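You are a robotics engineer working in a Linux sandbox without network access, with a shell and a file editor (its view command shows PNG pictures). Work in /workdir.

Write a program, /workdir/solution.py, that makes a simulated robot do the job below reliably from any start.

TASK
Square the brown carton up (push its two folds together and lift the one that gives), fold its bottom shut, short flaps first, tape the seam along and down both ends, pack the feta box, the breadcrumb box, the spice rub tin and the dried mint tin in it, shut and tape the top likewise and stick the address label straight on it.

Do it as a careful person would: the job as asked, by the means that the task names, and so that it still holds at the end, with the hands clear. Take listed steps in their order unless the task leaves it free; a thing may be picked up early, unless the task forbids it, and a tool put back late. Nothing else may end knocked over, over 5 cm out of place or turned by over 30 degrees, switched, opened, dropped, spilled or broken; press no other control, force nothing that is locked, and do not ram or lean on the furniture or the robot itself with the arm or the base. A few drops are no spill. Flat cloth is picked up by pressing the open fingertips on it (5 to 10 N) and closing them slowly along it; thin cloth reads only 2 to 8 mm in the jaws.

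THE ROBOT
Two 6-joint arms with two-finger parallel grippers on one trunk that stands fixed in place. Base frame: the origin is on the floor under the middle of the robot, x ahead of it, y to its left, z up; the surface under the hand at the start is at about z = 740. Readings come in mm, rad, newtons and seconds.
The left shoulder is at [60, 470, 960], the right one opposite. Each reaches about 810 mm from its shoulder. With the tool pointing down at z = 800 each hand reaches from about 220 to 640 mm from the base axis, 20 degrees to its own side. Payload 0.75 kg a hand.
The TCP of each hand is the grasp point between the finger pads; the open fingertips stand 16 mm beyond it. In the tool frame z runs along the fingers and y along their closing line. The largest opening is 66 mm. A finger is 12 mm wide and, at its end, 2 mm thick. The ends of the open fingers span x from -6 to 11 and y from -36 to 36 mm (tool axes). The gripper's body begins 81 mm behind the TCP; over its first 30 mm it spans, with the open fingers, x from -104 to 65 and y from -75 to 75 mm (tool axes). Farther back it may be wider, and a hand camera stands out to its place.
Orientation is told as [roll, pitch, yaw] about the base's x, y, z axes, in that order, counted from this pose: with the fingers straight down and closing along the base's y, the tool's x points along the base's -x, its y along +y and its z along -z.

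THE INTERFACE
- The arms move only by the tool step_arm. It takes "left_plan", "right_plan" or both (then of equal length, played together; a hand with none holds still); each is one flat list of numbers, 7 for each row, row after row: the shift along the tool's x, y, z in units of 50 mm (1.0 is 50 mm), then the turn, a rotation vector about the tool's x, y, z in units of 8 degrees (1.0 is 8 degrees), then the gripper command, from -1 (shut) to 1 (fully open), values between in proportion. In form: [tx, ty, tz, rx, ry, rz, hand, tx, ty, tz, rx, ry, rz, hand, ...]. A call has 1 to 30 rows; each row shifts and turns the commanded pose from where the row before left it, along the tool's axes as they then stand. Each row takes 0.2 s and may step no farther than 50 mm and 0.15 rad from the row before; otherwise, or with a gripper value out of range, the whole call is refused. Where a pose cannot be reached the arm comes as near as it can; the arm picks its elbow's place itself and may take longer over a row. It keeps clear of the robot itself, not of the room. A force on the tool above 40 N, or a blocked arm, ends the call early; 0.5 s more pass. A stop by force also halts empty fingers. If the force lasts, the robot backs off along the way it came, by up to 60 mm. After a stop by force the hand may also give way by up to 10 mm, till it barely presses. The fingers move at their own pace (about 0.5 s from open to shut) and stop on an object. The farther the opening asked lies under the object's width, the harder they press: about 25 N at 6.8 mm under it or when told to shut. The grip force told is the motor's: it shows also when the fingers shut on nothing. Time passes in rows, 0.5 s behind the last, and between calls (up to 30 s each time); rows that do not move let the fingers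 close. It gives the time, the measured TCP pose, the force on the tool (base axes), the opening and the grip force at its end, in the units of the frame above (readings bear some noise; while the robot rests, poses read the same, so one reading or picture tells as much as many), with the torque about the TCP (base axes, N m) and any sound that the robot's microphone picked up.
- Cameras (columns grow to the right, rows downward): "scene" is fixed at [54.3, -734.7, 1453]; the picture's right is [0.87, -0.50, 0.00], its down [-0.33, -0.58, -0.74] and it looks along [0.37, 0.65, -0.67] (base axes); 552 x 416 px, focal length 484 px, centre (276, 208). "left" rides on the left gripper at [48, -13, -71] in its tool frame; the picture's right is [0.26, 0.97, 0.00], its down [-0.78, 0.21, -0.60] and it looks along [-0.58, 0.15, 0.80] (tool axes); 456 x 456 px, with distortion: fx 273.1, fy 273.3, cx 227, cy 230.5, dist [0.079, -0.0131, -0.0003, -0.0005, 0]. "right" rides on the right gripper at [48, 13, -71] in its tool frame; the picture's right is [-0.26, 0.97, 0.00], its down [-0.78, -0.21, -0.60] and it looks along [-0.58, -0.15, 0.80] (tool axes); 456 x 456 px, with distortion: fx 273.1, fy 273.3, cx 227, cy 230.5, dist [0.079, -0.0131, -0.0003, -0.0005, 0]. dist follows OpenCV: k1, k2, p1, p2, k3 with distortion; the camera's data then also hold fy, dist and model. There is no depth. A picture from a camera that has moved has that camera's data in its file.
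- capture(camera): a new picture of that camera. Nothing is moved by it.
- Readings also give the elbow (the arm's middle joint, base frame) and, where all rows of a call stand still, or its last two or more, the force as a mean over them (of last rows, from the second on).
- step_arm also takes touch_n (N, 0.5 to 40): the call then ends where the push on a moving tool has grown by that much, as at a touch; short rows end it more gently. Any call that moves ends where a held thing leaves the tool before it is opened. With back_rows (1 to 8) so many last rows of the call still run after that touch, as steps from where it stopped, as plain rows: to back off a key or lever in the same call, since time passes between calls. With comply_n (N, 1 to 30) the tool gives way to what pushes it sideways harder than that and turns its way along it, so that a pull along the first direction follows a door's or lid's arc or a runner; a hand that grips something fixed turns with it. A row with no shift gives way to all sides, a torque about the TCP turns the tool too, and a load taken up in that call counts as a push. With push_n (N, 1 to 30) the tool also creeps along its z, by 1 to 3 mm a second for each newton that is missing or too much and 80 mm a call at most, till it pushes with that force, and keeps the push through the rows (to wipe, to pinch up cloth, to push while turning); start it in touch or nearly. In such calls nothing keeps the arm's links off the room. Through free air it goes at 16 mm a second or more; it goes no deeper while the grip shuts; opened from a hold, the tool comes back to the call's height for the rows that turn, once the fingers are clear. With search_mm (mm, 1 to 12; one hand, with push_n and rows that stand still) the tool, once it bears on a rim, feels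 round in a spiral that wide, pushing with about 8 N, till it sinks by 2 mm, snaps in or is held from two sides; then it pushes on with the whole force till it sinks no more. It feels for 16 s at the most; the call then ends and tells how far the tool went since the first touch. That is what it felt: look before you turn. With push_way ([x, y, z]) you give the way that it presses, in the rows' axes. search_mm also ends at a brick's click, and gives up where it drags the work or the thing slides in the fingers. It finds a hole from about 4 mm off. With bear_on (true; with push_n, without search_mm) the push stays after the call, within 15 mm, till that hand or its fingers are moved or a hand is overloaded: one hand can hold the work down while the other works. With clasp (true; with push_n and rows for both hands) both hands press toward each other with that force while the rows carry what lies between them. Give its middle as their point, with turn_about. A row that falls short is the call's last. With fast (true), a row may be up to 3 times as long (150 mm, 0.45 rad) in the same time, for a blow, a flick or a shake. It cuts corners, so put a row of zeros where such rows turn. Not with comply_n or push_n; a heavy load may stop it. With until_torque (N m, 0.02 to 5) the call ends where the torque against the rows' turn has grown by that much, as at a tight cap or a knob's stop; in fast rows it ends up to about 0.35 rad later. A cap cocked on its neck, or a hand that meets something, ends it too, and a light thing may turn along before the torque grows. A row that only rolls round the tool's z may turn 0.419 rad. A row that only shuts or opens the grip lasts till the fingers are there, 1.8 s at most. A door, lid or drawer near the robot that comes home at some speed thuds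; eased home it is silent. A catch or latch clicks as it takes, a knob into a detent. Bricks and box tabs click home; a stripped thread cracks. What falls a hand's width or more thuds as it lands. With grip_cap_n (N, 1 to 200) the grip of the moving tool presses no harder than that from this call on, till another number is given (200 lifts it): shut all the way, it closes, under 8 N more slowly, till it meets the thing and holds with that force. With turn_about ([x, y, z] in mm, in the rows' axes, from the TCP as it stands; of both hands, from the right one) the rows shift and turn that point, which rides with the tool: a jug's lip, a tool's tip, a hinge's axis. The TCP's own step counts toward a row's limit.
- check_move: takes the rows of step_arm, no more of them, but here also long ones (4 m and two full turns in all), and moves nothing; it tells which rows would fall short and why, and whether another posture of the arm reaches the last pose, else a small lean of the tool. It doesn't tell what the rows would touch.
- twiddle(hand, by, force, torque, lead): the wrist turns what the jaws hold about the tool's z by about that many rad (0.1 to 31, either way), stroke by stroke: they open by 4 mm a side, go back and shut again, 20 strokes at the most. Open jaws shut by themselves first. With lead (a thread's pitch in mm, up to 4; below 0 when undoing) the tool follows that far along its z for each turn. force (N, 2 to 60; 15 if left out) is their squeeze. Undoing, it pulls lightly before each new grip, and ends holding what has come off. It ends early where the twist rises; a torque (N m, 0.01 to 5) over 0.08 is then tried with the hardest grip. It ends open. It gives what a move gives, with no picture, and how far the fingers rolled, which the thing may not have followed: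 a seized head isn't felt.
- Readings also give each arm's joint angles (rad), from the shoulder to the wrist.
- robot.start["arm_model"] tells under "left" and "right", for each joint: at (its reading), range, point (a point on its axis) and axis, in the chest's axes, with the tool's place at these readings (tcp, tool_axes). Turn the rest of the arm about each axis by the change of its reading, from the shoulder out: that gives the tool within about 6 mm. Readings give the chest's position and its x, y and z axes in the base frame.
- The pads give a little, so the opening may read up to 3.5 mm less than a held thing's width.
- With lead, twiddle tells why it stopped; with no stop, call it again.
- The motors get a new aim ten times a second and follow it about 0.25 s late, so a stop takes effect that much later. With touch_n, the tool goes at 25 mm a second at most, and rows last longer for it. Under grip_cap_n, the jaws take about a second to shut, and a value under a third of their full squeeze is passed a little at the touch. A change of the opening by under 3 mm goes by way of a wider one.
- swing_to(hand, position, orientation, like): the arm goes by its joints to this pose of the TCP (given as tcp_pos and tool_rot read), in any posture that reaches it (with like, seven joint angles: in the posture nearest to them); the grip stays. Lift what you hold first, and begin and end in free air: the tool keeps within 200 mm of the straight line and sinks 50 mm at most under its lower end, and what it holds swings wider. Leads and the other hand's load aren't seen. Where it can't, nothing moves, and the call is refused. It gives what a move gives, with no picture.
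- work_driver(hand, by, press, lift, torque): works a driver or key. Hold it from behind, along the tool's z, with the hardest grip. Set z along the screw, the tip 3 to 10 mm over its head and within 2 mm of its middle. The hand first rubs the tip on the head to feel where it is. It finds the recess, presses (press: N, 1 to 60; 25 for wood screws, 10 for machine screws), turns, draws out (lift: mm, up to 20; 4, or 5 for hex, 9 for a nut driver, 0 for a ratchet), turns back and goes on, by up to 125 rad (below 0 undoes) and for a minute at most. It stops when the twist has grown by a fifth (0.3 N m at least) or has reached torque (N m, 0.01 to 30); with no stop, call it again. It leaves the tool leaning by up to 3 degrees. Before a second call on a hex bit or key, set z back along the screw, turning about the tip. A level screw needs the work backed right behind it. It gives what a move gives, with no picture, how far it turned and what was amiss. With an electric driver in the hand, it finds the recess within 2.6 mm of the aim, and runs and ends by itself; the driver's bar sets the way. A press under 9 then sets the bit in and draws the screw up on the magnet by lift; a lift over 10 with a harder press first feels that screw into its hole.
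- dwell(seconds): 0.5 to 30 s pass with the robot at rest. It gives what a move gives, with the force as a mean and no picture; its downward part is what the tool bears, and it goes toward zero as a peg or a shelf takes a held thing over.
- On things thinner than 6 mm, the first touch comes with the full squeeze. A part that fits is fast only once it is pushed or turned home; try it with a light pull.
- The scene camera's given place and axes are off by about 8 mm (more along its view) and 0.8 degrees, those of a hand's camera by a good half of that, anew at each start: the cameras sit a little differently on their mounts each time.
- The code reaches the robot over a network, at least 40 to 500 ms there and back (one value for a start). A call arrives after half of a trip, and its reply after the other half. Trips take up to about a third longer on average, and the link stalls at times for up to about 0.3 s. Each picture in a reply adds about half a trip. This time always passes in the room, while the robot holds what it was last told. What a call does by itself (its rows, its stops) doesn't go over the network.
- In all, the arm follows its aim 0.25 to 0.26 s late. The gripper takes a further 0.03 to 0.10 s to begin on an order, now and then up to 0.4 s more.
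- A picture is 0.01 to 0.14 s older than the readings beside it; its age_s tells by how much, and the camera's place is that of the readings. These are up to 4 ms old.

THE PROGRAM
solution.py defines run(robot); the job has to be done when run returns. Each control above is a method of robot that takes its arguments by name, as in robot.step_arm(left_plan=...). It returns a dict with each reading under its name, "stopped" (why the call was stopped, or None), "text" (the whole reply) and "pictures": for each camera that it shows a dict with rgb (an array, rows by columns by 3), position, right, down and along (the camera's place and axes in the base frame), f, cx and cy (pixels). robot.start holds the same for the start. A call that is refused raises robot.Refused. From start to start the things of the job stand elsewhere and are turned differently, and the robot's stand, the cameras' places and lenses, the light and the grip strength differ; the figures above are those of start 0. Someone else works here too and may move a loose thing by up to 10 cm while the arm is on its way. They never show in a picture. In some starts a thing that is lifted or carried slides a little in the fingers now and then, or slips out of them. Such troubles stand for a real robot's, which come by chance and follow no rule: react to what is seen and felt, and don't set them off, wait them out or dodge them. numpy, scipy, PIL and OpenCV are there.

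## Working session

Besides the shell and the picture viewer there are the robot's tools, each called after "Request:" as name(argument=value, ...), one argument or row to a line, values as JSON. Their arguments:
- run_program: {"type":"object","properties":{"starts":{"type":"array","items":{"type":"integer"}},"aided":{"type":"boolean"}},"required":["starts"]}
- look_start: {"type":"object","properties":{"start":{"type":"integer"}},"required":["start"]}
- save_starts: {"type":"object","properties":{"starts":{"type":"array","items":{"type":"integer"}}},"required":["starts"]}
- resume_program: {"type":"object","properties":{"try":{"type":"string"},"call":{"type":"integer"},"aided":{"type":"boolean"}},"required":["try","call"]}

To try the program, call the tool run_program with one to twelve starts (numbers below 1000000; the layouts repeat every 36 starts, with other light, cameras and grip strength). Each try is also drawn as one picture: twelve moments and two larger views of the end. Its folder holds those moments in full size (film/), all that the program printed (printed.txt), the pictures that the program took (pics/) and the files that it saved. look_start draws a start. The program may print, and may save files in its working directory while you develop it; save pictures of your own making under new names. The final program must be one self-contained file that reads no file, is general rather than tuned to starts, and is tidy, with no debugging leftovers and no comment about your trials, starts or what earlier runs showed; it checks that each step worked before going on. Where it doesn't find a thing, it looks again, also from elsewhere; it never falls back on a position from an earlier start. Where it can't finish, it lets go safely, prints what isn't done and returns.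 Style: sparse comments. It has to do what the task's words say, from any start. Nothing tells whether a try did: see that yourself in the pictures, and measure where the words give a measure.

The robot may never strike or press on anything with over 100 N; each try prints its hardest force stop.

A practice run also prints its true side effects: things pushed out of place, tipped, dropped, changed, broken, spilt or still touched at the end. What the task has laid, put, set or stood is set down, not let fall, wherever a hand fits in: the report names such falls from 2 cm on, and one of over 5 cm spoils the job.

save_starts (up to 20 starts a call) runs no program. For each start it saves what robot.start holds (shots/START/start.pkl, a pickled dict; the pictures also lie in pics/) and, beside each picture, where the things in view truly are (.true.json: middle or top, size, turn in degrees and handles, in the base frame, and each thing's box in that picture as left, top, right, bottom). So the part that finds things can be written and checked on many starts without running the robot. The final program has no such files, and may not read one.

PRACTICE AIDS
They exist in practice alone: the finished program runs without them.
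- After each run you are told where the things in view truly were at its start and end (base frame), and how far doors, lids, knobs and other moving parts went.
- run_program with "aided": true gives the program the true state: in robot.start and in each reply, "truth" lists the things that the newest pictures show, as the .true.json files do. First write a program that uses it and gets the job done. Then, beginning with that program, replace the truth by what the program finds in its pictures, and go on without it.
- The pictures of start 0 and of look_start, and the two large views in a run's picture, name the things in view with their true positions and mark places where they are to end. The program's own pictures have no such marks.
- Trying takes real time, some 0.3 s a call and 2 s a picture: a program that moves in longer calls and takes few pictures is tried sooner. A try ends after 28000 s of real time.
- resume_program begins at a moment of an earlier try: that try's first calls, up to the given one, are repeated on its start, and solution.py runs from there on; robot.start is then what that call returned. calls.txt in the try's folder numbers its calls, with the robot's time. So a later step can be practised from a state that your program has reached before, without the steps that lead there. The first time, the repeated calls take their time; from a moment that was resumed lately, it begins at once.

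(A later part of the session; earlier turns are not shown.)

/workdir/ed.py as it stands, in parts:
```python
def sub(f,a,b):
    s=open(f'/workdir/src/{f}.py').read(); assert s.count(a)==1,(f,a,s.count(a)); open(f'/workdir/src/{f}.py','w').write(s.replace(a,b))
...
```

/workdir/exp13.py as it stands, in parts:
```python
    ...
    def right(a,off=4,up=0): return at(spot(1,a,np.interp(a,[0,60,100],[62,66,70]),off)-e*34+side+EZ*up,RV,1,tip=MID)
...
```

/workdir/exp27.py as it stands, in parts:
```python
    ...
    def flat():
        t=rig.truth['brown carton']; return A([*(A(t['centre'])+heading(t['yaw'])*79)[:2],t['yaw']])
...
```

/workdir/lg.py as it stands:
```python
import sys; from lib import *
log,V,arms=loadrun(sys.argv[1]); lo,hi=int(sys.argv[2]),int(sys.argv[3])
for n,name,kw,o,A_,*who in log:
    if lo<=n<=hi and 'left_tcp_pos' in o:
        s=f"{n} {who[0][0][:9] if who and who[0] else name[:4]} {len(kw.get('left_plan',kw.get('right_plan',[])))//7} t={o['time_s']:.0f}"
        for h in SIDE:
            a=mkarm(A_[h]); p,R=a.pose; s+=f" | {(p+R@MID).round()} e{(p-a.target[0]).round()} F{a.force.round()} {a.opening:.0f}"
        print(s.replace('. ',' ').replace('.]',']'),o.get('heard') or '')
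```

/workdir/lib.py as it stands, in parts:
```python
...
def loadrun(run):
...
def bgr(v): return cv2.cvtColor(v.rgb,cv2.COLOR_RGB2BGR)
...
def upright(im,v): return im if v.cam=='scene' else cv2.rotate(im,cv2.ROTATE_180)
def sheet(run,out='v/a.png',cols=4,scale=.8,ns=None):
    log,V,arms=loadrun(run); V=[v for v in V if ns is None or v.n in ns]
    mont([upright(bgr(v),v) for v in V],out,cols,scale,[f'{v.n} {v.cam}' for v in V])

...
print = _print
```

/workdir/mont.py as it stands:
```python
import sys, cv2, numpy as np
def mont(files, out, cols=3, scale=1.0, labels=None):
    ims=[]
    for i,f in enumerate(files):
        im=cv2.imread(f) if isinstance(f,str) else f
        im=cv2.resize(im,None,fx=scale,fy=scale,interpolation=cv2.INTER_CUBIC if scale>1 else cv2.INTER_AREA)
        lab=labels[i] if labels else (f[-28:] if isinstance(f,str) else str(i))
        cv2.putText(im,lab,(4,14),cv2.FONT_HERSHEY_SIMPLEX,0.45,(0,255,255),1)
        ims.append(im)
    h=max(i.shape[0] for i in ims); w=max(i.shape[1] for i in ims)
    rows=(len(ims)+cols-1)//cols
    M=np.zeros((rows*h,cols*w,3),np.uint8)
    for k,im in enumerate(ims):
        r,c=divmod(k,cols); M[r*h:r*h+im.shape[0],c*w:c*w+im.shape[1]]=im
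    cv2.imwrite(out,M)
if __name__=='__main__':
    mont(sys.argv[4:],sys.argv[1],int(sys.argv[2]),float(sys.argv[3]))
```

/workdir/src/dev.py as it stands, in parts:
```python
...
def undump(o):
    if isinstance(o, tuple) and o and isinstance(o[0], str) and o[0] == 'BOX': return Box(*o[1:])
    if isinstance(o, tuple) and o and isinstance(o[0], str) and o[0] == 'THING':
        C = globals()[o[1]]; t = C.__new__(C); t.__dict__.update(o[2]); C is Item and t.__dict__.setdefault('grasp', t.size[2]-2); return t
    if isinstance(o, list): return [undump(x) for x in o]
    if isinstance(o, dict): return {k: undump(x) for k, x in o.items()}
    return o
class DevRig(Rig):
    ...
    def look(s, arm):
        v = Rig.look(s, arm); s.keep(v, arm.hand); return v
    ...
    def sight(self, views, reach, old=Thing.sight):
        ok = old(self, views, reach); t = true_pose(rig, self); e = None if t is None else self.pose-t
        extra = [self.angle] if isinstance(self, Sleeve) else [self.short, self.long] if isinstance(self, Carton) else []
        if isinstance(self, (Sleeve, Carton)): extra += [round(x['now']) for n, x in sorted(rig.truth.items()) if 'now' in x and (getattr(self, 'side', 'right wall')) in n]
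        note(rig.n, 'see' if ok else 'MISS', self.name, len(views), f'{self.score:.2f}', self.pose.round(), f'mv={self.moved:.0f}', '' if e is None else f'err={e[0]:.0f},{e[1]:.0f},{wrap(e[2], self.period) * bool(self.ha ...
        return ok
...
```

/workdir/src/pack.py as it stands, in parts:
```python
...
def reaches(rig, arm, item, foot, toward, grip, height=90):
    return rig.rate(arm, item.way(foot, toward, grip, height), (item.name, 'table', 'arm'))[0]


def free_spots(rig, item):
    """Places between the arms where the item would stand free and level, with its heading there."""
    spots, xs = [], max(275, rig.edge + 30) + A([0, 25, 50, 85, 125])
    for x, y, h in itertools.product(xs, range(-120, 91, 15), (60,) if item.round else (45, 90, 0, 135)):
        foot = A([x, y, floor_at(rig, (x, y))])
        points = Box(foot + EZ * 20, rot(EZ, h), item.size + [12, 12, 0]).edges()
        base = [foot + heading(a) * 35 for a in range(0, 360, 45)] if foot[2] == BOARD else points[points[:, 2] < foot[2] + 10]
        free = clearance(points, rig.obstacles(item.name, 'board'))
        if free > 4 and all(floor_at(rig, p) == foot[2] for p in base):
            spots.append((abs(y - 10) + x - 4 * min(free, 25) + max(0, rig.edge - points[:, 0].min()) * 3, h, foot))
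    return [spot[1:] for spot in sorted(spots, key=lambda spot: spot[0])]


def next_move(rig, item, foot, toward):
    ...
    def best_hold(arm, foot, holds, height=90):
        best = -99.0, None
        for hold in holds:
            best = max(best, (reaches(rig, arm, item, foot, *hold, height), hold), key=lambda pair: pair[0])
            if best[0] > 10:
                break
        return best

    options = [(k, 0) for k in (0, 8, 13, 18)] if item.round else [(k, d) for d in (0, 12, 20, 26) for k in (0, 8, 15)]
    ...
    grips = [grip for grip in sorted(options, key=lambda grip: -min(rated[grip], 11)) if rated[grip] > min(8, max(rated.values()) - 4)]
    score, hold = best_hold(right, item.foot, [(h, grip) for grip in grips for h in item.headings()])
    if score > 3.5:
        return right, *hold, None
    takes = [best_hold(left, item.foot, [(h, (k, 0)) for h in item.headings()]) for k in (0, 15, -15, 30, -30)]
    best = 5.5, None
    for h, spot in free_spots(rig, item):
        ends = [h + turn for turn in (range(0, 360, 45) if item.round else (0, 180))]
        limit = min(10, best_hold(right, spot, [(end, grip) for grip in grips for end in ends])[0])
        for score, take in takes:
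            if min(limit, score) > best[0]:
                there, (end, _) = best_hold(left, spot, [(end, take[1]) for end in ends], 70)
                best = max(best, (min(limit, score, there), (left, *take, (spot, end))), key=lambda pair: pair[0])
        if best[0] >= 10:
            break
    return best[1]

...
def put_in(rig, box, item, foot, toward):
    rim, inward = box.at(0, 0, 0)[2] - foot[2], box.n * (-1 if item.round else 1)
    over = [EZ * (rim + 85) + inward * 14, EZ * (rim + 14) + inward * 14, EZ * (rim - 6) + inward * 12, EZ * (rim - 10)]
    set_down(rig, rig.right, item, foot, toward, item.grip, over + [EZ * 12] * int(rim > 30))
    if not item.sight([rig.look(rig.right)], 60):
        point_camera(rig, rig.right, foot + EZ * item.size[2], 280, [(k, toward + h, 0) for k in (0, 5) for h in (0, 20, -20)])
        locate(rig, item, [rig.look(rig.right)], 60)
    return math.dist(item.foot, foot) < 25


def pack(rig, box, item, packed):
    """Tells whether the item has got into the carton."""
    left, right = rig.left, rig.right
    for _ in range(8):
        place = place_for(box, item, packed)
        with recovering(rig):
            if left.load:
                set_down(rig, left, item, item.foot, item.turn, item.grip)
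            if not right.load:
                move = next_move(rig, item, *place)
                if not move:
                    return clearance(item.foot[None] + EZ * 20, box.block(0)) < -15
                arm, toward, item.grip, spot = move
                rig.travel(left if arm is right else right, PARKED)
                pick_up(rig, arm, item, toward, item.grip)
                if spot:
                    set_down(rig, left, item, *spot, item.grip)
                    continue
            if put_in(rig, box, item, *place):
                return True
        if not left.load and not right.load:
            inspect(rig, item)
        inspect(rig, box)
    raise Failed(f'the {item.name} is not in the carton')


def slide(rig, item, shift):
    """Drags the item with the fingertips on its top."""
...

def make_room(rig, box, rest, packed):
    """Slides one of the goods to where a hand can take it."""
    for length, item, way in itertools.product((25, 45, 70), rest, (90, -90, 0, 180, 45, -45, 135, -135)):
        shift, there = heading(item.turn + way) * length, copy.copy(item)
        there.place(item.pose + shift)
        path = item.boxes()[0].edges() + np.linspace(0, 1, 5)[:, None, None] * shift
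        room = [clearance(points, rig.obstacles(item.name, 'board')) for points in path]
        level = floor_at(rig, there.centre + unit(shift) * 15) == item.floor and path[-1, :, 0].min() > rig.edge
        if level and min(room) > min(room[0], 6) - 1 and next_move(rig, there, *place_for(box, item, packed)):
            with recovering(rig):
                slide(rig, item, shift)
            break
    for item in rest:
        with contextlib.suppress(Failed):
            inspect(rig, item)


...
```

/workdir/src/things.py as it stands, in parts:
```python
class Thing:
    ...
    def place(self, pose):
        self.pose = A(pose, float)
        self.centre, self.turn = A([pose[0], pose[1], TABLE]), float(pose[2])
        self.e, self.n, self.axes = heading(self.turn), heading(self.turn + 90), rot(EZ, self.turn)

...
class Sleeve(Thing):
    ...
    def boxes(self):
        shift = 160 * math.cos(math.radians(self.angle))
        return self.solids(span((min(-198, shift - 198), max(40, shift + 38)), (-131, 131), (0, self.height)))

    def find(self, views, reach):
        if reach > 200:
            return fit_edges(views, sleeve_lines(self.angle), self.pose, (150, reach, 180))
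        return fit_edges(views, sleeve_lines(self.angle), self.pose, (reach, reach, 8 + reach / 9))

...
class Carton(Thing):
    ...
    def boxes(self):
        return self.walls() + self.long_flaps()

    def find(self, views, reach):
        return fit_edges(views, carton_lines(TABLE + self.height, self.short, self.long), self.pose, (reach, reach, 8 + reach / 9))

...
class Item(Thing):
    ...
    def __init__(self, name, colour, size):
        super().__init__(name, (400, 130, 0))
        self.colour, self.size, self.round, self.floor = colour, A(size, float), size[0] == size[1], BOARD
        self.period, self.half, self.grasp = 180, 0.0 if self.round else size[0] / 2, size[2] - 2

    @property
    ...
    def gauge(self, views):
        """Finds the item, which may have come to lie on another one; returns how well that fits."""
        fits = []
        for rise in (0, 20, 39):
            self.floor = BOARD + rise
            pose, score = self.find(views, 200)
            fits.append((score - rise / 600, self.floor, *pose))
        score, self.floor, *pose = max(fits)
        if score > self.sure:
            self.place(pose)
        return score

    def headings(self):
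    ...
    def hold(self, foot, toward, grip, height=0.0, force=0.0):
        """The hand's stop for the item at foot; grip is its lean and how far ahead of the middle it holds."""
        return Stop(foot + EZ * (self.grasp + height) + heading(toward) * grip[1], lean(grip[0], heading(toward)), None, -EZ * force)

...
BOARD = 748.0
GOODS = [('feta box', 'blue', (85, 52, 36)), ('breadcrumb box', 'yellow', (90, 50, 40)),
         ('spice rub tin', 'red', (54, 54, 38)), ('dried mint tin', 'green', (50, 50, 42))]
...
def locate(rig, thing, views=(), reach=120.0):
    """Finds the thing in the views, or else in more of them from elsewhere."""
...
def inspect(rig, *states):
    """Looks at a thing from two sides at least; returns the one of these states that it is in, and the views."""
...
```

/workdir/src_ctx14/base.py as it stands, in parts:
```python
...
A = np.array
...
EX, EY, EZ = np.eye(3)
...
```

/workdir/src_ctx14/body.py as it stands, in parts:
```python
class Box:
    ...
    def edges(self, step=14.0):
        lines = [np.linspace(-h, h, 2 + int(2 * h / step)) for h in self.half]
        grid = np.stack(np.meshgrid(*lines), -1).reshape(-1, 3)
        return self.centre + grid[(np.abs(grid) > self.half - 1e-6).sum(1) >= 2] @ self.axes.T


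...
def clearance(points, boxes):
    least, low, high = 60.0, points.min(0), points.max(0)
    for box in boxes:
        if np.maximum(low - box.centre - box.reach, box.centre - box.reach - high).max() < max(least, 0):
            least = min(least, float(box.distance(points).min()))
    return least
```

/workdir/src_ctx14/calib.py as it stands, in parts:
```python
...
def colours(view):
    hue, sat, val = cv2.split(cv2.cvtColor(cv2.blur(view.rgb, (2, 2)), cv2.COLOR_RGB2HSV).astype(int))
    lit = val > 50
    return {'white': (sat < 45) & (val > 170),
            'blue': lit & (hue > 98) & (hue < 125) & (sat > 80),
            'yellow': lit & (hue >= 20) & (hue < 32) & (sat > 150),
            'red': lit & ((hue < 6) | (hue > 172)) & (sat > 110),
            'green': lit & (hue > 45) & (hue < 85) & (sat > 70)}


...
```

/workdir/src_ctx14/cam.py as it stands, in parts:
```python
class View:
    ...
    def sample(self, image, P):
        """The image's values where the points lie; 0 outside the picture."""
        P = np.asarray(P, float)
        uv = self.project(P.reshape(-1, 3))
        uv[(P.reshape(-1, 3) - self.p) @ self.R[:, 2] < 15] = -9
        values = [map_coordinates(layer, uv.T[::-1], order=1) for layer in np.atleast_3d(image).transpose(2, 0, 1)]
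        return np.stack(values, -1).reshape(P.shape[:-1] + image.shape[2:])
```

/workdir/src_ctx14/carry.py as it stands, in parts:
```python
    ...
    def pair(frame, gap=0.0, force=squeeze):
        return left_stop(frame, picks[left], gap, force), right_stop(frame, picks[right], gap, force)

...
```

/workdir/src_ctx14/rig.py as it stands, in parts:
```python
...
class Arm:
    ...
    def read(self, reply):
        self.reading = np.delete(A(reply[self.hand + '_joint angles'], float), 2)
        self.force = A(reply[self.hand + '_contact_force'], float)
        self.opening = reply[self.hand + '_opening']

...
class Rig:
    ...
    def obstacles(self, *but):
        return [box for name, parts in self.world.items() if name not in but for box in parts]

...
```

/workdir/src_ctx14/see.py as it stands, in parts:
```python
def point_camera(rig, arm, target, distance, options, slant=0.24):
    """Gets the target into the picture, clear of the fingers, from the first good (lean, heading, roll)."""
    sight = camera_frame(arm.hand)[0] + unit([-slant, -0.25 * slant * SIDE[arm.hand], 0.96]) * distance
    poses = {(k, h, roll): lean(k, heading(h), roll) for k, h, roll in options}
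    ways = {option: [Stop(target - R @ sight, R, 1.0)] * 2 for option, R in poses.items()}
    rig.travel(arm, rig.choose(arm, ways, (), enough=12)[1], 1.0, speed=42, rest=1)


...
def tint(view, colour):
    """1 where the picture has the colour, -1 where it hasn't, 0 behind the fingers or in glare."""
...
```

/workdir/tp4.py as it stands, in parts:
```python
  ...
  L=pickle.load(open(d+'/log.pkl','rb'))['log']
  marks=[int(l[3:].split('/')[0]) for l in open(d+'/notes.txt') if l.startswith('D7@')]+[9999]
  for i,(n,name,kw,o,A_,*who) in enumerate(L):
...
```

View /workdir/v/a.png

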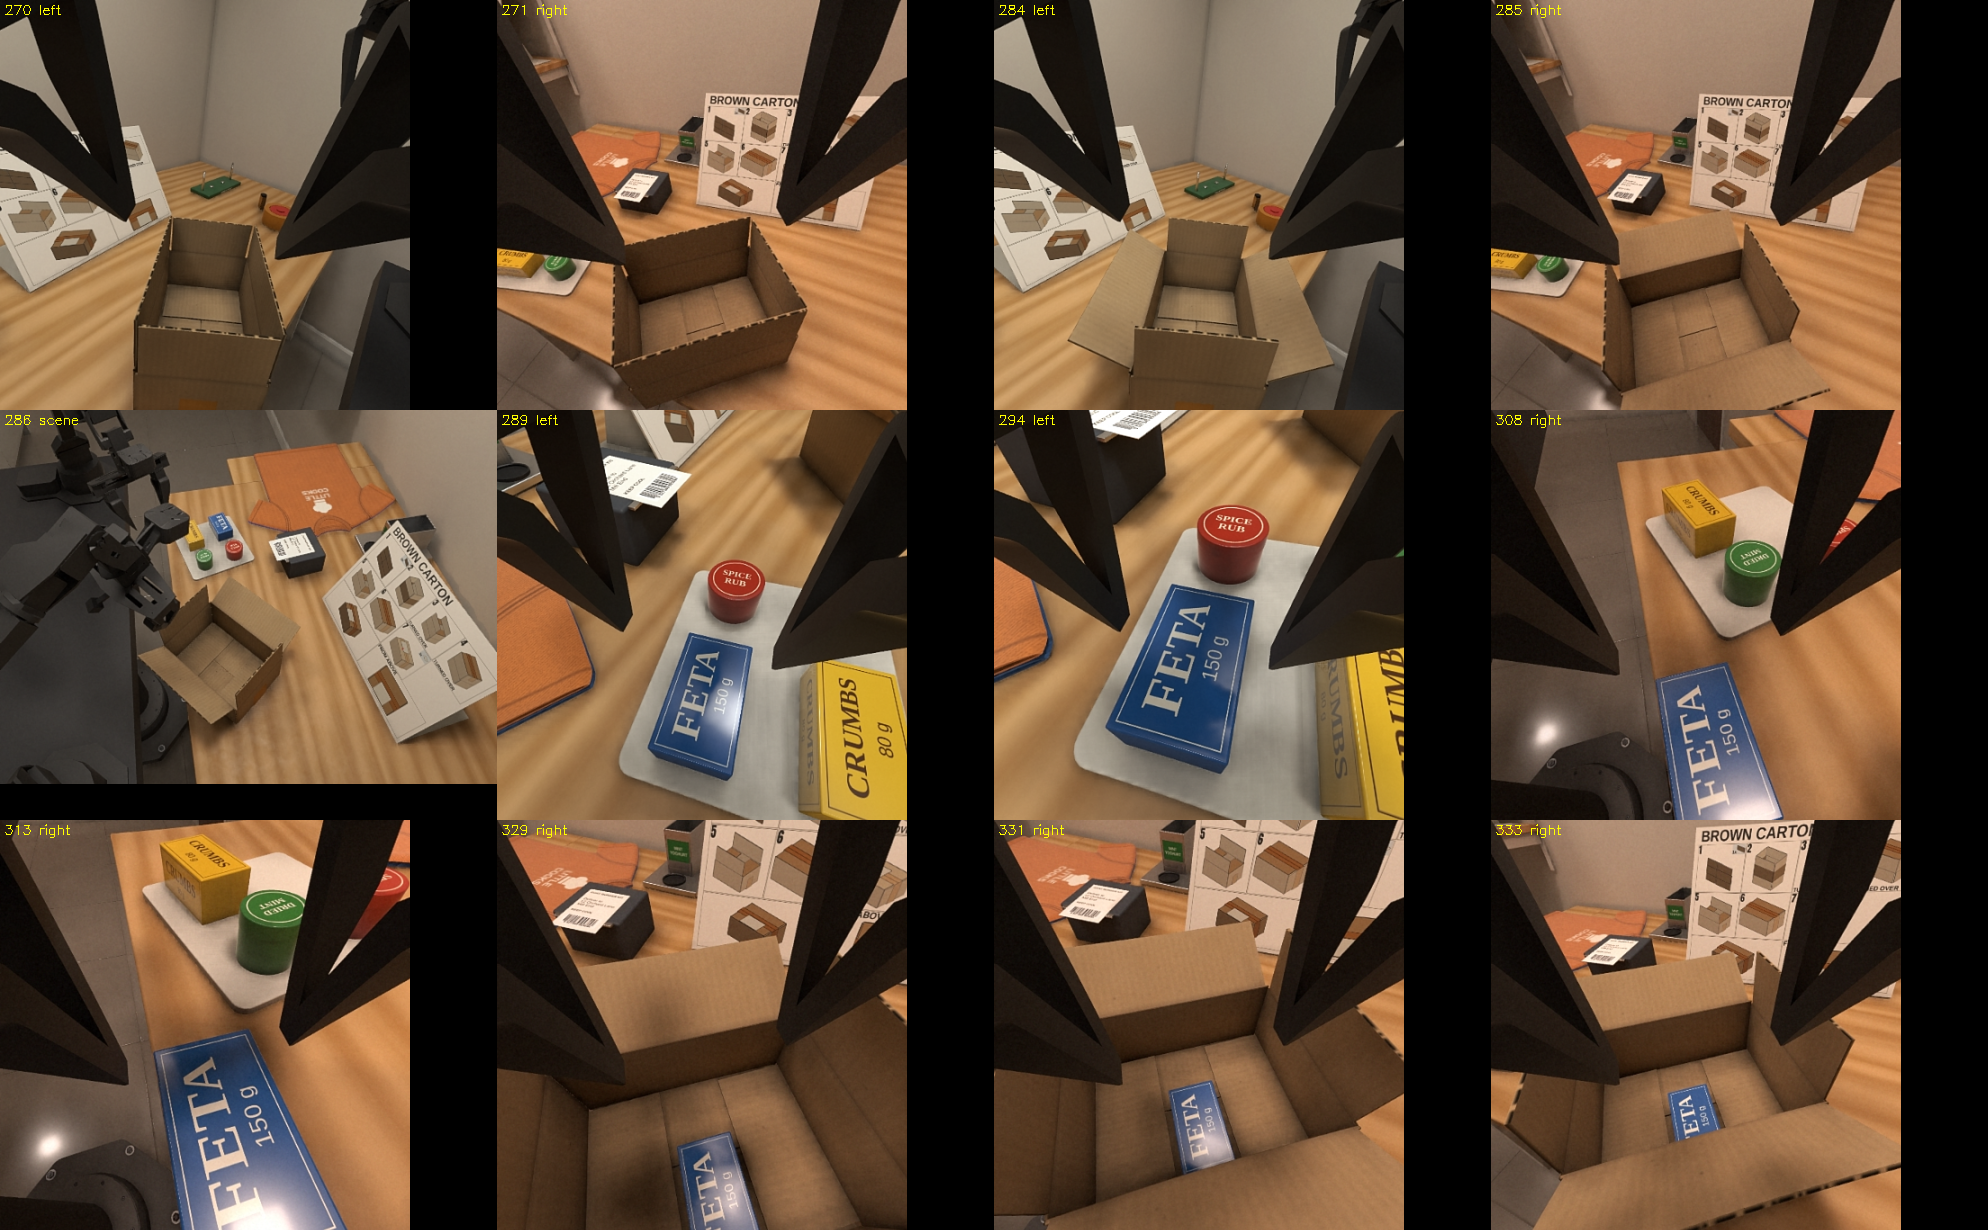

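```bash
cd /workdir; grep -H "MISS" runs/06[89]*/notes.txt runs/070*/notes.txt | grep -v "start161\|142/" | sed 's#runs/##; s#/notes.txt##' | cut -c1-110; cat > t_mask.py <<'EOF'
from lib import *
import re
ims=[];names=[]
C={n:c for n,c,s in GOODS}
for d in sorted(glob.glob('runs/069_*')+glob.glob('runs/070_*')):
    M=re.findall(r'(\d+) MISS (.*? (?:box|tin)) 1 (\S+)',open(d+'/notes.txt').read())
    if not M or '142' in d: continue
    log,V,arms=loadrun(d[5:])
    for n,name,sc in M:
        v=[v for v in V if v.n==int(n)][0]; t=tint(v,C[name]); im=bgr(v)
        ims+=[upright(im,v),upright(cv2.cvtColor(((t+1)*127).astype(np.uint8),cv2.COLOR_GRAY2BGR),v)]; names+=[f'{d[-3:]} {n} {sc}','']
mont(ims,'v/a.png',6,.68,names)
EOF
python3 t_mask.py
```

```text
068_start72:279 MISS breadcrumb box 1 0.41 [ 368. -230.   37.] mv=2 err=1,3,0.6
068_start85:273 MISS feta box 1 -0.23 [275.  15.  90.] mv=0 err=71,45,29.0
068_start85:276 MISS feta box 1 0.00 [275.  15.  90.] mv=0 err=71,45,29.0
068_start85:278 MISS feta box 2 -0.32 [275.  15.  90.] mv=0 err=71,45,29.0
068_start85:280 MISS feta box 3 -0.13 [275.  15.  90.] mv=0 err=71,45,29.0
068_start85:282 MISS feta box 4 -0.19 [275.  15.  90.] mv=0 err=71,45,29.0
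068_start85:284 MISS feta box 5 0.00 [275.  15.  90.] mv=0 err=71,45,29.0
068_start85:286 MISS feta box 6 0.00 [275.  15.  90.] mv=0 err=71,45,29.0
068_start85:288 MISS feta box 7 0.00 [275.  15.  90.] mv=0 err=71,45,29.0
068_start85:290 MISS feta box 8 0.00 [275.  15.  90.] mv=0 err=71,45,29.0
068_start85:293 MISS feta box 1 0.29 [275.  15.  90.] mv=0 err=71,45,29.0
068_start85:295 MISS feta box 2 -0.29 [275.  15.  90.] mv=0 err=71,45,29.0
068_start85:297 MISS feta box 3 -0.28 [275.  15.  90.] mv=0 err=71,45,29.0
068_start85:299 MISS feta box 4 -0.24 [275.  15.  90.] mv=0 err=71,45,29.0
068_start85:301 MISS feta box 5 0.05 [275.  15.  90.] mv=0 err=71,45,29.0
068_start85:303 MISS feta box 6 0.05 [275.  15.  90.] mv=0 err=71,45,29.0
068_start85:305 MISS feta box 7 0.05 [275.  15.  90.] mv=0 err=71,45,29.0
068_start85:307 MISS feta box 8 0.00 [275.  15.  90.] mv=0 err=71,45,29.0
068_start89:309 MISS feta box 1 -0.14 [275.  15.  90.] mv=0 err=89,-11,14.0
068_start89:312 MISS feta box 1 0.00 [275.  15.  90.] mv=0 err=89,-11,14.0
068_start89:314 MISS feta box 2 -0.15 [275.  15.  90.] mv=0 err=89,-11,14.0
068_start89:316 MISS feta box 3 -0.22 [275.  15.  90.] mv=0 err=89,-11,14.0
068_start89:318 MISS feta box 4 -0.18 [275.  15.  90.] mv=0 err=89,-11,14.0
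068_start89:320 MISS feta box 5 -0.26 [275.  15.  90.] mv=0 err=89,-11,14.0
068_start89:322 MISS feta box 6 -0.26 [275.  15.  90.] mv=0 err=89,-11,14.0
068_start89:324 MISS feta box 7 -0.18 [275.  15.  90.] mv=0 err=89,-11,14.0
068_start89:326 MISS feta box 8 -0.21 [275.  15.  90.] mv=0 err=89,-11,14.0
068_start89:329 MISS feta box 1 -0.18 [275.  15.  90.] mv=0 err=89,-11,14.0
068_start89:331 MISS feta box 2 -0.30 [275.  15.  90.] mv=0 err=89,-11,14.0
068_start89:333 MISS feta box 3 -0.23 [275.  15.  90.] mv=0 err=89,-11,14.0
068_start89:335 MISS feta box 4 -0.27 [275.  15.  90.] mv=0 err=89,-11,14.0
068_start89:337 MISS feta box 5 -0.27 [275.  15.  90.] mv=0 err=89,-11,14.0
068_start89:339 MISS feta box 6 -0.19 [275.  15.  90.] mv=0 err=89,-11,14.0
068_start89:341 MISS feta box 7 -0.19 [275.  15.  90.] mv=0 err=89,-11,14.0
068_start89:343 MISS feta box 8 -0.20 [275.  15.  90.] mv=0 err=89,-11,14.0
069_start130:362 MISS spice rub tin 1 -0.09 [436. 264.   0.] mv=1 err=99,8,-0.0
069_start130:366 MISS spice rub tin 1 -0.18 [436. 264.   0.] mv=1 err=99,8,-0.0
069_start143:423 MISS dried mint tin 1 0.00 [299. 131.   0.] mv=2 err=-20,93,0.0
070_start138:262 MISS feta box 1 0.39 [486.  87.   6.] mv=100 err=3,7,0.4
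070_start138:320 MISS breadcrumb box 1 0.00 [474. 182.   6.] mv=1 err=31,59,0.4
070_start167:276 MISS feta box 1 0.00 [272.  10.  90.] mv=11 err=7,82,1.0
070_start168:343 MISS spice rub tin 1 0.00 [445. 189.   0.] mv=0 err=63,21,-0.0
070_start175:315 MISS breadcrumb box 1 0.00 [273.  18.  89.] mv=4 err=5,57,-0.8
```

View /workdir/v/a.png

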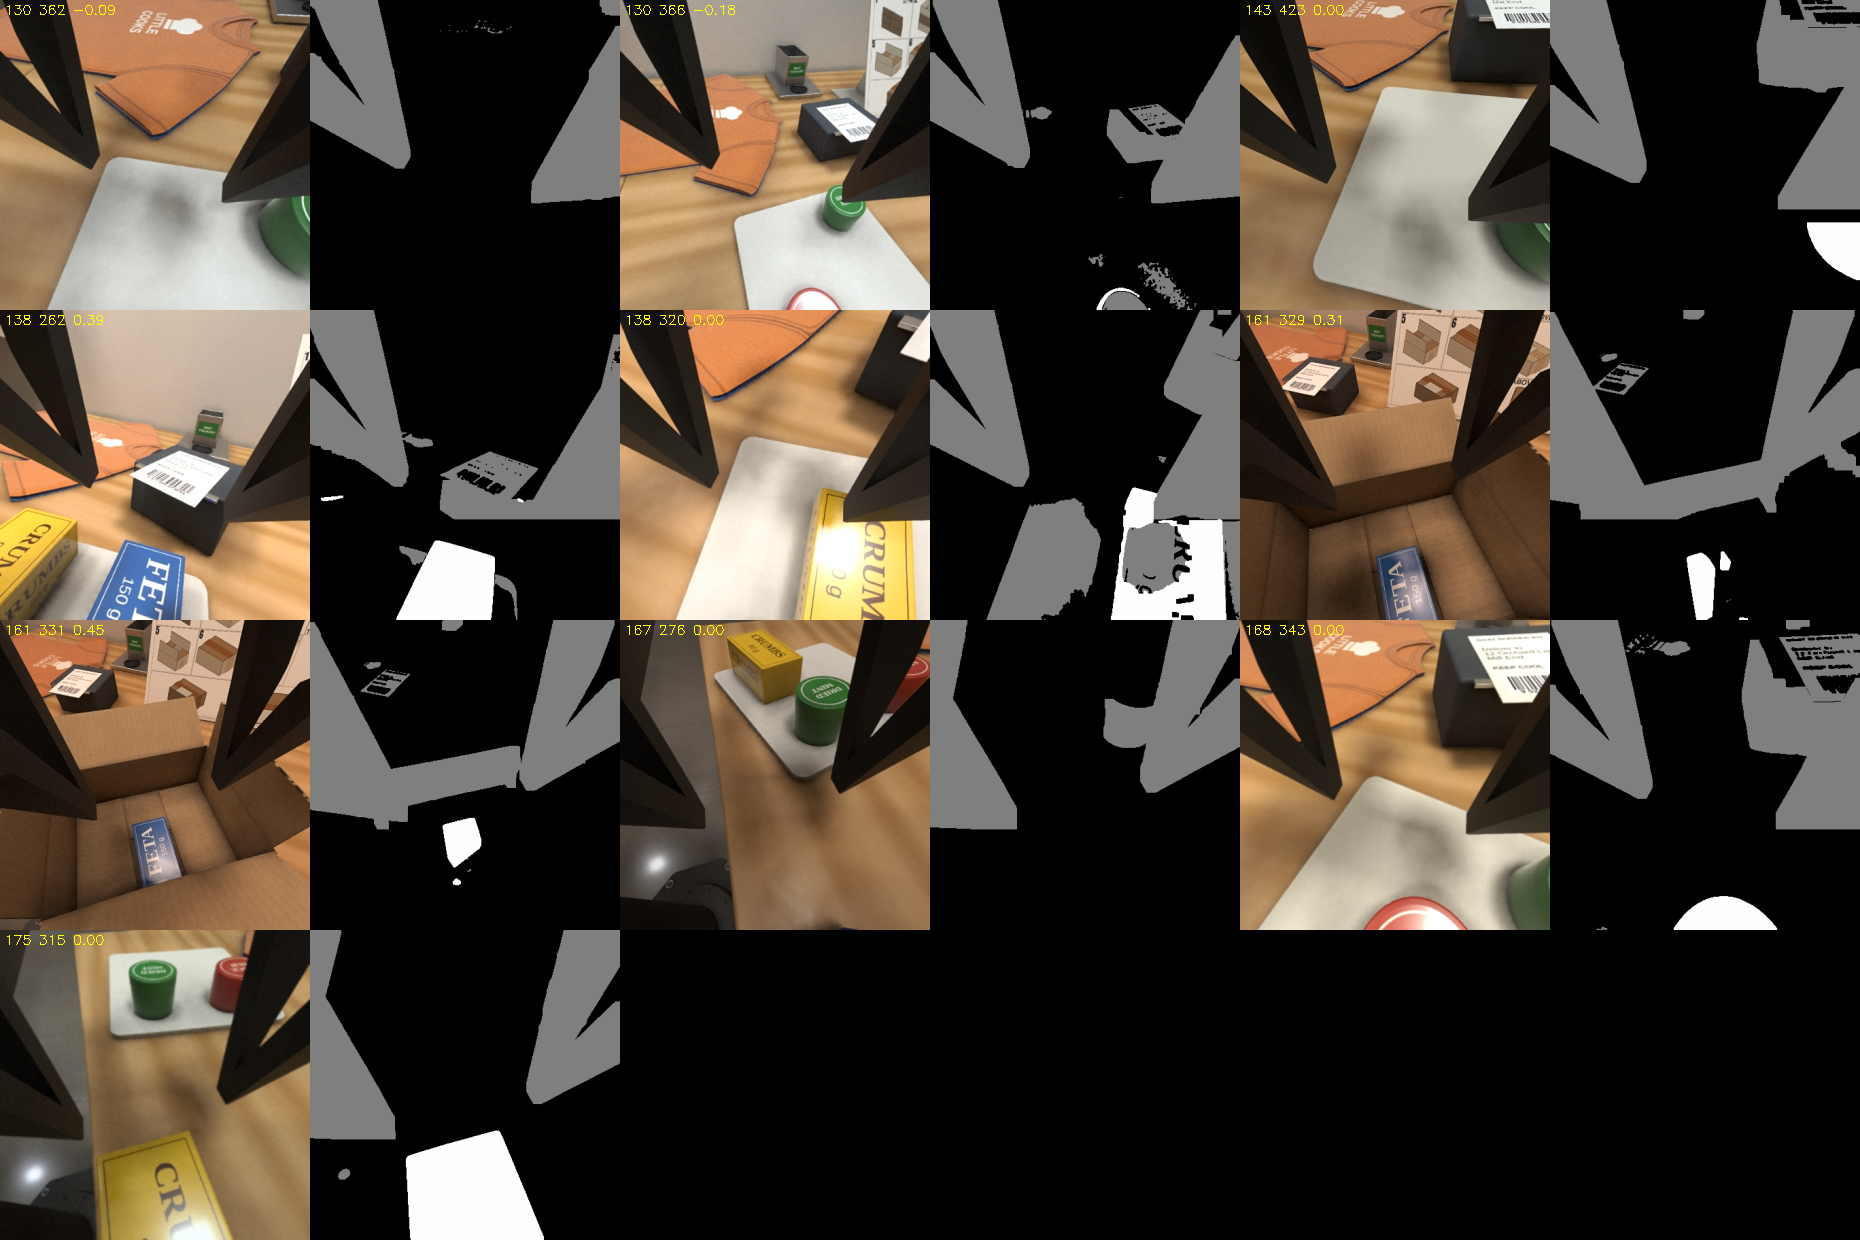

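```bash
cd /workdir; python3 lg.py 070_start142 255 258;python3 lg.py 070_start142 292 297; python3 lg.py 070_start147 276 279;python3 lg.py 070_start171 265 268; python3 lg.py 070_start168 305 307; sed -n '/^295 STOP/,$p' runs/070_start142/notes.txt | cut -c1-120| head; python3 -c "
from lib import *
log,V,arms=loadrun('070_start142'); ns=[v.n for v in V if v.n>285][:8]; print(ns); print(V[-1].truth.get('feta box'))
sheet('070_start142',ns=ns,cols=4,scale=.9)"
```

```text
255 pick_up 4 t=542 | [317 152 767] e[ 0 -0  0] F[ 1 -1  3] 66 | [ 360 -390 1079] e[-2 -1 -1] F[-1 -1  1] 66 
256 pick_up 2 t=544 | [317 153 766] e[ 0 -0 -0] F[0 2 5] 52 | [ 360 -390 1079] e[-2 -1 -1] F[-1 -0  1] 66 
257 pick_up 4 t=546 | [317 153 835] e[0 0 0] F[-1  0 -1] 0 | [ 360 -390 1079] e[0 0 0] F[ 0 -0 -0] 66 
292 pick_up 4 t=595 | [ 361  389 1080] e[-1 -0 -2] F[ 5 -1  1] 66 | [235 -46 760] e[-1 -1  2] F[0 2 3] 66 
293 pick_up 2 t=596 | [ 361  389 1080] e[-1 -0 -2] F[ 5 -2 -0] 66 | [235 -47 759] e[-0 -1  1] F[-2 -7  4] 52 
294 pick_up 4 t=597 | [ 361  389 1081] e[-1 -0 -2] F[ 4 -2  1] 66 | [235 -47 828] e[-1 -1 -1] F[ 0 -0 -7] 52 
295 set_down 30 t=599 | [ 361  389 1081] e[0 0 0] F[ 1 -1  1] 66 | [237 -43 993] e[0 0 0] F[0 0 3] 0 
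297 inspect 15 t=603 | [ 361  389 1081] e[0 0 0] F[ 0 -1  0] 66 | [ 208 -113  980] e[-0  1 -2] F[4 7 2] 66 
276 pick_up 2 t=582 | [ 361  389 1083] e[-1  1  1] F[ 5 -1  1] 66 | [274  38 760] e[ 1 -1  1] F[-0 -1  6] 52 
277 pick_up 4 t=583 | [ 360  389 1083] e[-1  1  1] F[ 4 -1  1] 66 | [276  38 832] e[ 3 -1  4] F[-0 -4 -4] 38 
278 set_down 20 t=584 | [ 360  389 1083] e[0 0 0] F[ 0 -0  2] 66 | [277  40 837] e[0 0 0] F[3 7 2] 0 
265 pick_up 2 t=572 | [ 360  389 1079] e[-1  0 -1] F[ 4 -2  1] 66 | [274  44 760] e[ 3 -0  1] F[3 7 9] 51 
266 pick_up 4 t=574 | [ 360  389 1079] e[-1  0 -1] F[ 5 -2  1] 66 | [274  46 830] e[2 2 1] F[-0  1 -4] 53 
267 set_down 20 t=575 | [ 360  390 1079] e[0 0 0] F[-2  1 -3] 66 | [275  49 856] e[0 0 0] F[1 4 2] 0 
305 pick_up 2 t=647 | [ 362  390 1081] e[ 0  2 -1] F[ 6 -0  2] 66 | [273  -3 760] e[-0 -2 -3] F[-2 -6  6] 49 
306 pick_up 4 t=649 | [ 362  390 1081] e[0 0 0] F[ 0 -0  1] 66 | [274  -2 834] e[0 0 0] F[1 2 0] 0 
295 STOP ['set_down']
Trouble: stopped in row 8 (right hand): the held thing left the tool; the commanded pose is now the measured one
295 back_off
314 FAILED the feta box is not in sight ['fill', 'pack_all', 'pack', 'inspect']
314 back_off
[287, 291, 296, 301, 302, 304, 306, 308]
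{'name': 'feta box', 'centre': [269.0, -26.0, 782.0], 'size': [85.0, 52.0, 36.0], 'yaw': -5.0, 'tilt': 90, 'foot_top_z': [740.0, 825.0]}
```

View /workdir/v/a.png

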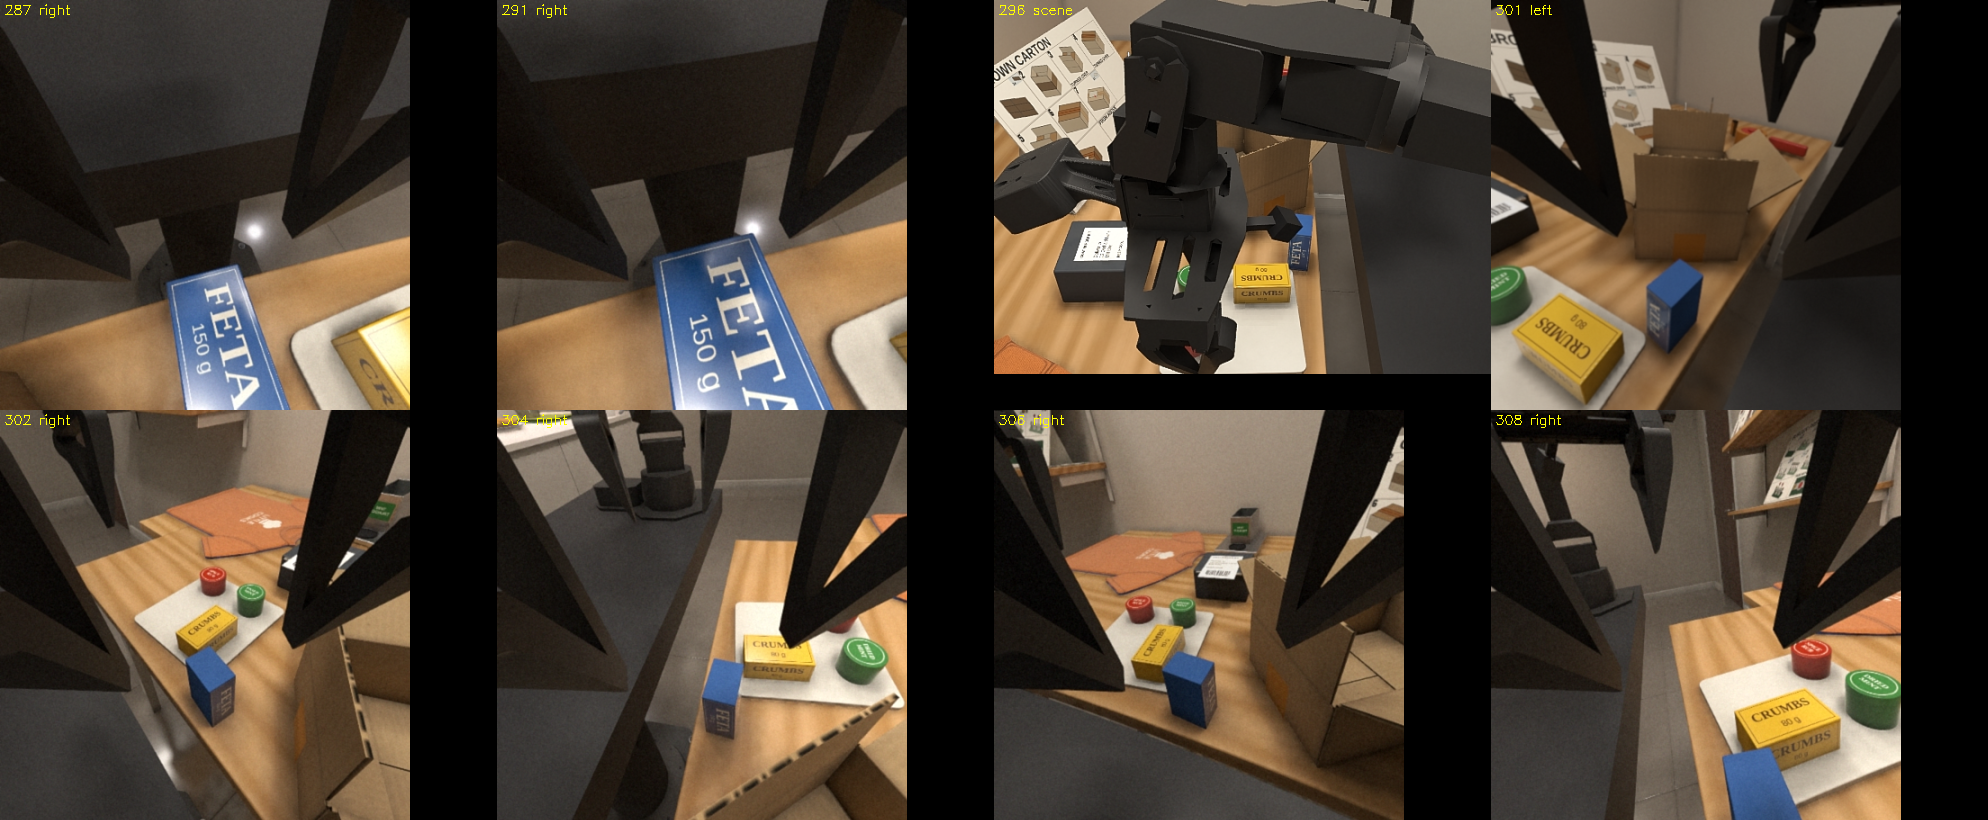

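```bash
cd /workdir; python3 - <<'EOF'
from ed import *
sub('things','''        self.colour, self.size, self.round, self.floor = colour, A(size, float), size[0] == size[1], BOARD
        self.period, self.half, self.grasp = 180, 0.0 if self.round else size[0] / 2, size[2] - 2
''','''        self.colour, self.flat, self.size, self.floor = colour, size, A(size, float), BOARD
        self.round, self.grip = size[0] == size[1], (0, 0)
        self.period, self.half = 180, 0.0 if self.round else size[0] / 2
''')
sub('things','EZ * (self.grasp + height)','EZ * (self.flat[2] - 2 + height)')
sub('things','''        """Finds the item, which may have come to lie on another one; returns how well that fits."""
        fits = []
        for rise in (0, 20, 39):
            self.floor = BOARD + rise
            pose, score = self.find(views, 200)
            fits.append((score - rise / 600, self.floor, *pose))
        score, self.floor, *pose = max(fits)
        if score > self.sure:
            self.place(pose)
        return score
''','''        """Finds the item, which may have come to rest on another one, its side or its end; returns how well that fits."""
        a, b, c = self.flat
        stances, fits = [(self.flat, 0), (self.flat, 20), (self.flat, 39), ((a, c, b), 0), ((c, b, a), -4)], []
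        for size, rise in stances[:3] if self.round else stances:
            self.size, self.floor = A(size, float), BOARD + rise
            pose, score = self.find(views, 200)
            fits.append((score - 0.05 * bool(fits), self.size, self.floor, pose))
        score, self.size, self.floor, pose = max(fits, key=lambda fit: fit[0])
        if score > self.sure:
            self.place(pose)
        return score

    def shows_in(self, view):
        points = self.boxes()[0].edges(8) + EZ * self.size[2] / 4
        return (view.sample(1.0 * tint(view, self.colour), (points + self.foot + EZ * self.size[2]) / 2) > 0).mean() > 0.15
''')
sub('see',"(hue > 98) & (hue < 125)","(hue > 98) & (hue < 140)")
sub('pack','''    if not item.sight([rig.look(rig.right)], 60):
        point_camera(rig, rig.right, foot + EZ * item.size[2], 280, [(k, toward + h, 0) for k in (0, 5) for h in (0, 20, -20)])
        locate(rig, item, [rig.look(rig.right)], 60)
    return math.dist(item.foot, foot) < 25
''','''    if item.shows_in(rig.look(rig.right)):
        return True
    point_camera(rig, rig.right, foot + EZ * item.size[2], 280, [(k, toward + h, 0) for k in (0, 5) for h in (0, 20, -20)])
    return item.shows_in(rig.look(rig.right))
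''')
sub('pack','''            if not right.load:
                move =''','''            if item.size[2] > item.size[0]:
                tip_over(rig, item)
            if not right.load:
                move =''')
sub('pack','''def make_room(''','''def tip_over(rig, item):
    """Lays a box flat that stands on its end, to the side where there is more room."""
    def room(ahead):
        points = Box(item.foot + ahead * 65 + EZ * 30, item.axes, item.flat).edges()
        return min(clearance(points, rig.obstacles(item.name, 'board')), 2 * (points[:, 0].min() - rig.edge))

    slide(rig, item, max((item.e, -item.e), key=room) * 50)
    inspect(rig, item)


def make_room(''')
sub('pack','''abs(y - 10) + x - 4 * min(free, 25)''','''abs(y - 10) + abs(x - rig.edge - 75) - 4 * min(free, 25)''')
sub('pack','''        best = -99.0, None
        for hold in holds:
            best = max(best, (reaches(rig, arm, item, foot, *hold, height), hold), key=lambda pair: pair[0])
            if best[0] > 10:
                break
        return best
''','''        best = -99.0, None
        for h, grip in holds:
            most = 10 - max(0, grip[1] - grips[0][1]) / 7
            if most > best[0]:
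                best = max(best, (min(most, reaches(rig, arm, item, foot, h, grip, height)), (h, grip)), key=lambda pair: pair[0])
        return best
''')
sub('pack',"limit = min(10, best_hold(right, spot, [(end, grip) for grip in grips for end in ends])[0])","limit = best_hold(right, spot, [(end, grip) for grip in grips for end in ends])[0]")
sub('dev',"t.__dict__.setdefault('grasp', t.size[2]-2)","t.__dict__.setdefault('flat', tuple(t.size))")
EOF
cat src/cam.py; grep -n "item.size\[2\] > item.size\[0\]" -B8 -A14 src/pack.py
```

```text
class View:
    """A picture with its camera; R holds the picture's right, down and along as columns."""

    def __init__(self, pic):
        self.rgb = np.ascontiguousarray(pic['rgb'])
        self.p = A(pic['position'], float)
        u, _, vt = np.linalg.svd(np.column_stack([pic['right'], pic['down'], pic['along']]))
        self.R = u @ vt
        self.f = A([pic['f'], pic.get('fy', pic['f'])], float)
        self.c = A([pic['cx'], pic['cy']], float)
        self.dist = A(pic.get('dist', np.zeros(5)), float)
        self.h, self.w = self.rgb.shape[:2]

    def project(self, P, p=None, R=None):
        X = (np.asarray(P, float) - (self.p if p is None else p)) @ (self.R if R is None else R)
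        z = np.maximum(X[..., 2], 1.0)
        x, y = X[..., 0] / z, X[..., 1] / z
        k1, k2, p1, p2, _ = self.dist
        r2 = np.minimum(x * x + y * y, 3.0)
        k = 1 + k1 * r2 + k2 * r2 * r2
        return np.stack([x * k + 2 * p1 * x * y + p2 * (r2 + 2 * x * x),
                         y * k + p1 * (r2 + 2 * y * y) + 2 * p2 * x * y], -1) * self.f + self.c

    def rays(self, uv):
        n = (np.asarray(uv, float).reshape(-1, 2) - self.c) / self.f
        n = cv2.undistortPoints(n.reshape(-1, 1, 2), np.eye(3), self.dist).reshape(-1, 2)
        return np.column_stack([n, np.ones(len(n))]) @ self.R.T

    def on_level(self, uv, z):
        d = self.rays(uv)
        return self.p + d * ((z - self.p[2]) / np.minimum(d[:, 2], -1e-3))[:, None]

    def sample(self, image, P):
        """The image's values where the points lie; 0 outside the picture."""
        P = np.asarray(P, float)
        uv = self.project(P.reshape(-1, 3))
        uv[(P.reshape(-1, 3) - self.p) @ self.R[:, 2] < 15] = -9
        values = [map_coordinates(layer, uv.T[::-1], order=1) for layer in np.atleast_3d(image).transpose(2, 0, 1)]
        return np.stack(values, -1).reshape(P.shape[:-1] + image.shape[2:])
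110-def pack(rig, box, item, packed):
111-    """Tells whether the item has got into the carton."""
112-    left, right = rig.left, rig.right
113-    for _ in range(8):
114-        place = place_for(box, item, packed)
115-        with recovering(rig):
116-            if left.load:
117-                set_down(rig, left, item, item.foot, item.turn, item.grip)
118:            if item.size[2] > item.size[0]:
119-                tip_over(rig, item)
120-            if not right.load:
121-                move = next_move(rig, item, *place)
122-                if not move:
123-                    return clearance(item.foot[None] + EZ * 20, box.block(0)) < -15
124-                arm, toward, item.grip, spot = move
125-                rig.travel(left if arm is right else right, PARKED)
126-                pick_up(rig, arm, item, toward, item.grip)
127-                if spot:
128-                    set_down(rig, left, item, *spot, item.grip)
129-                    continue
130-            if put_in(rig, box, item, *place):
131-                return True
132-        if not left.load and not right.load:
```

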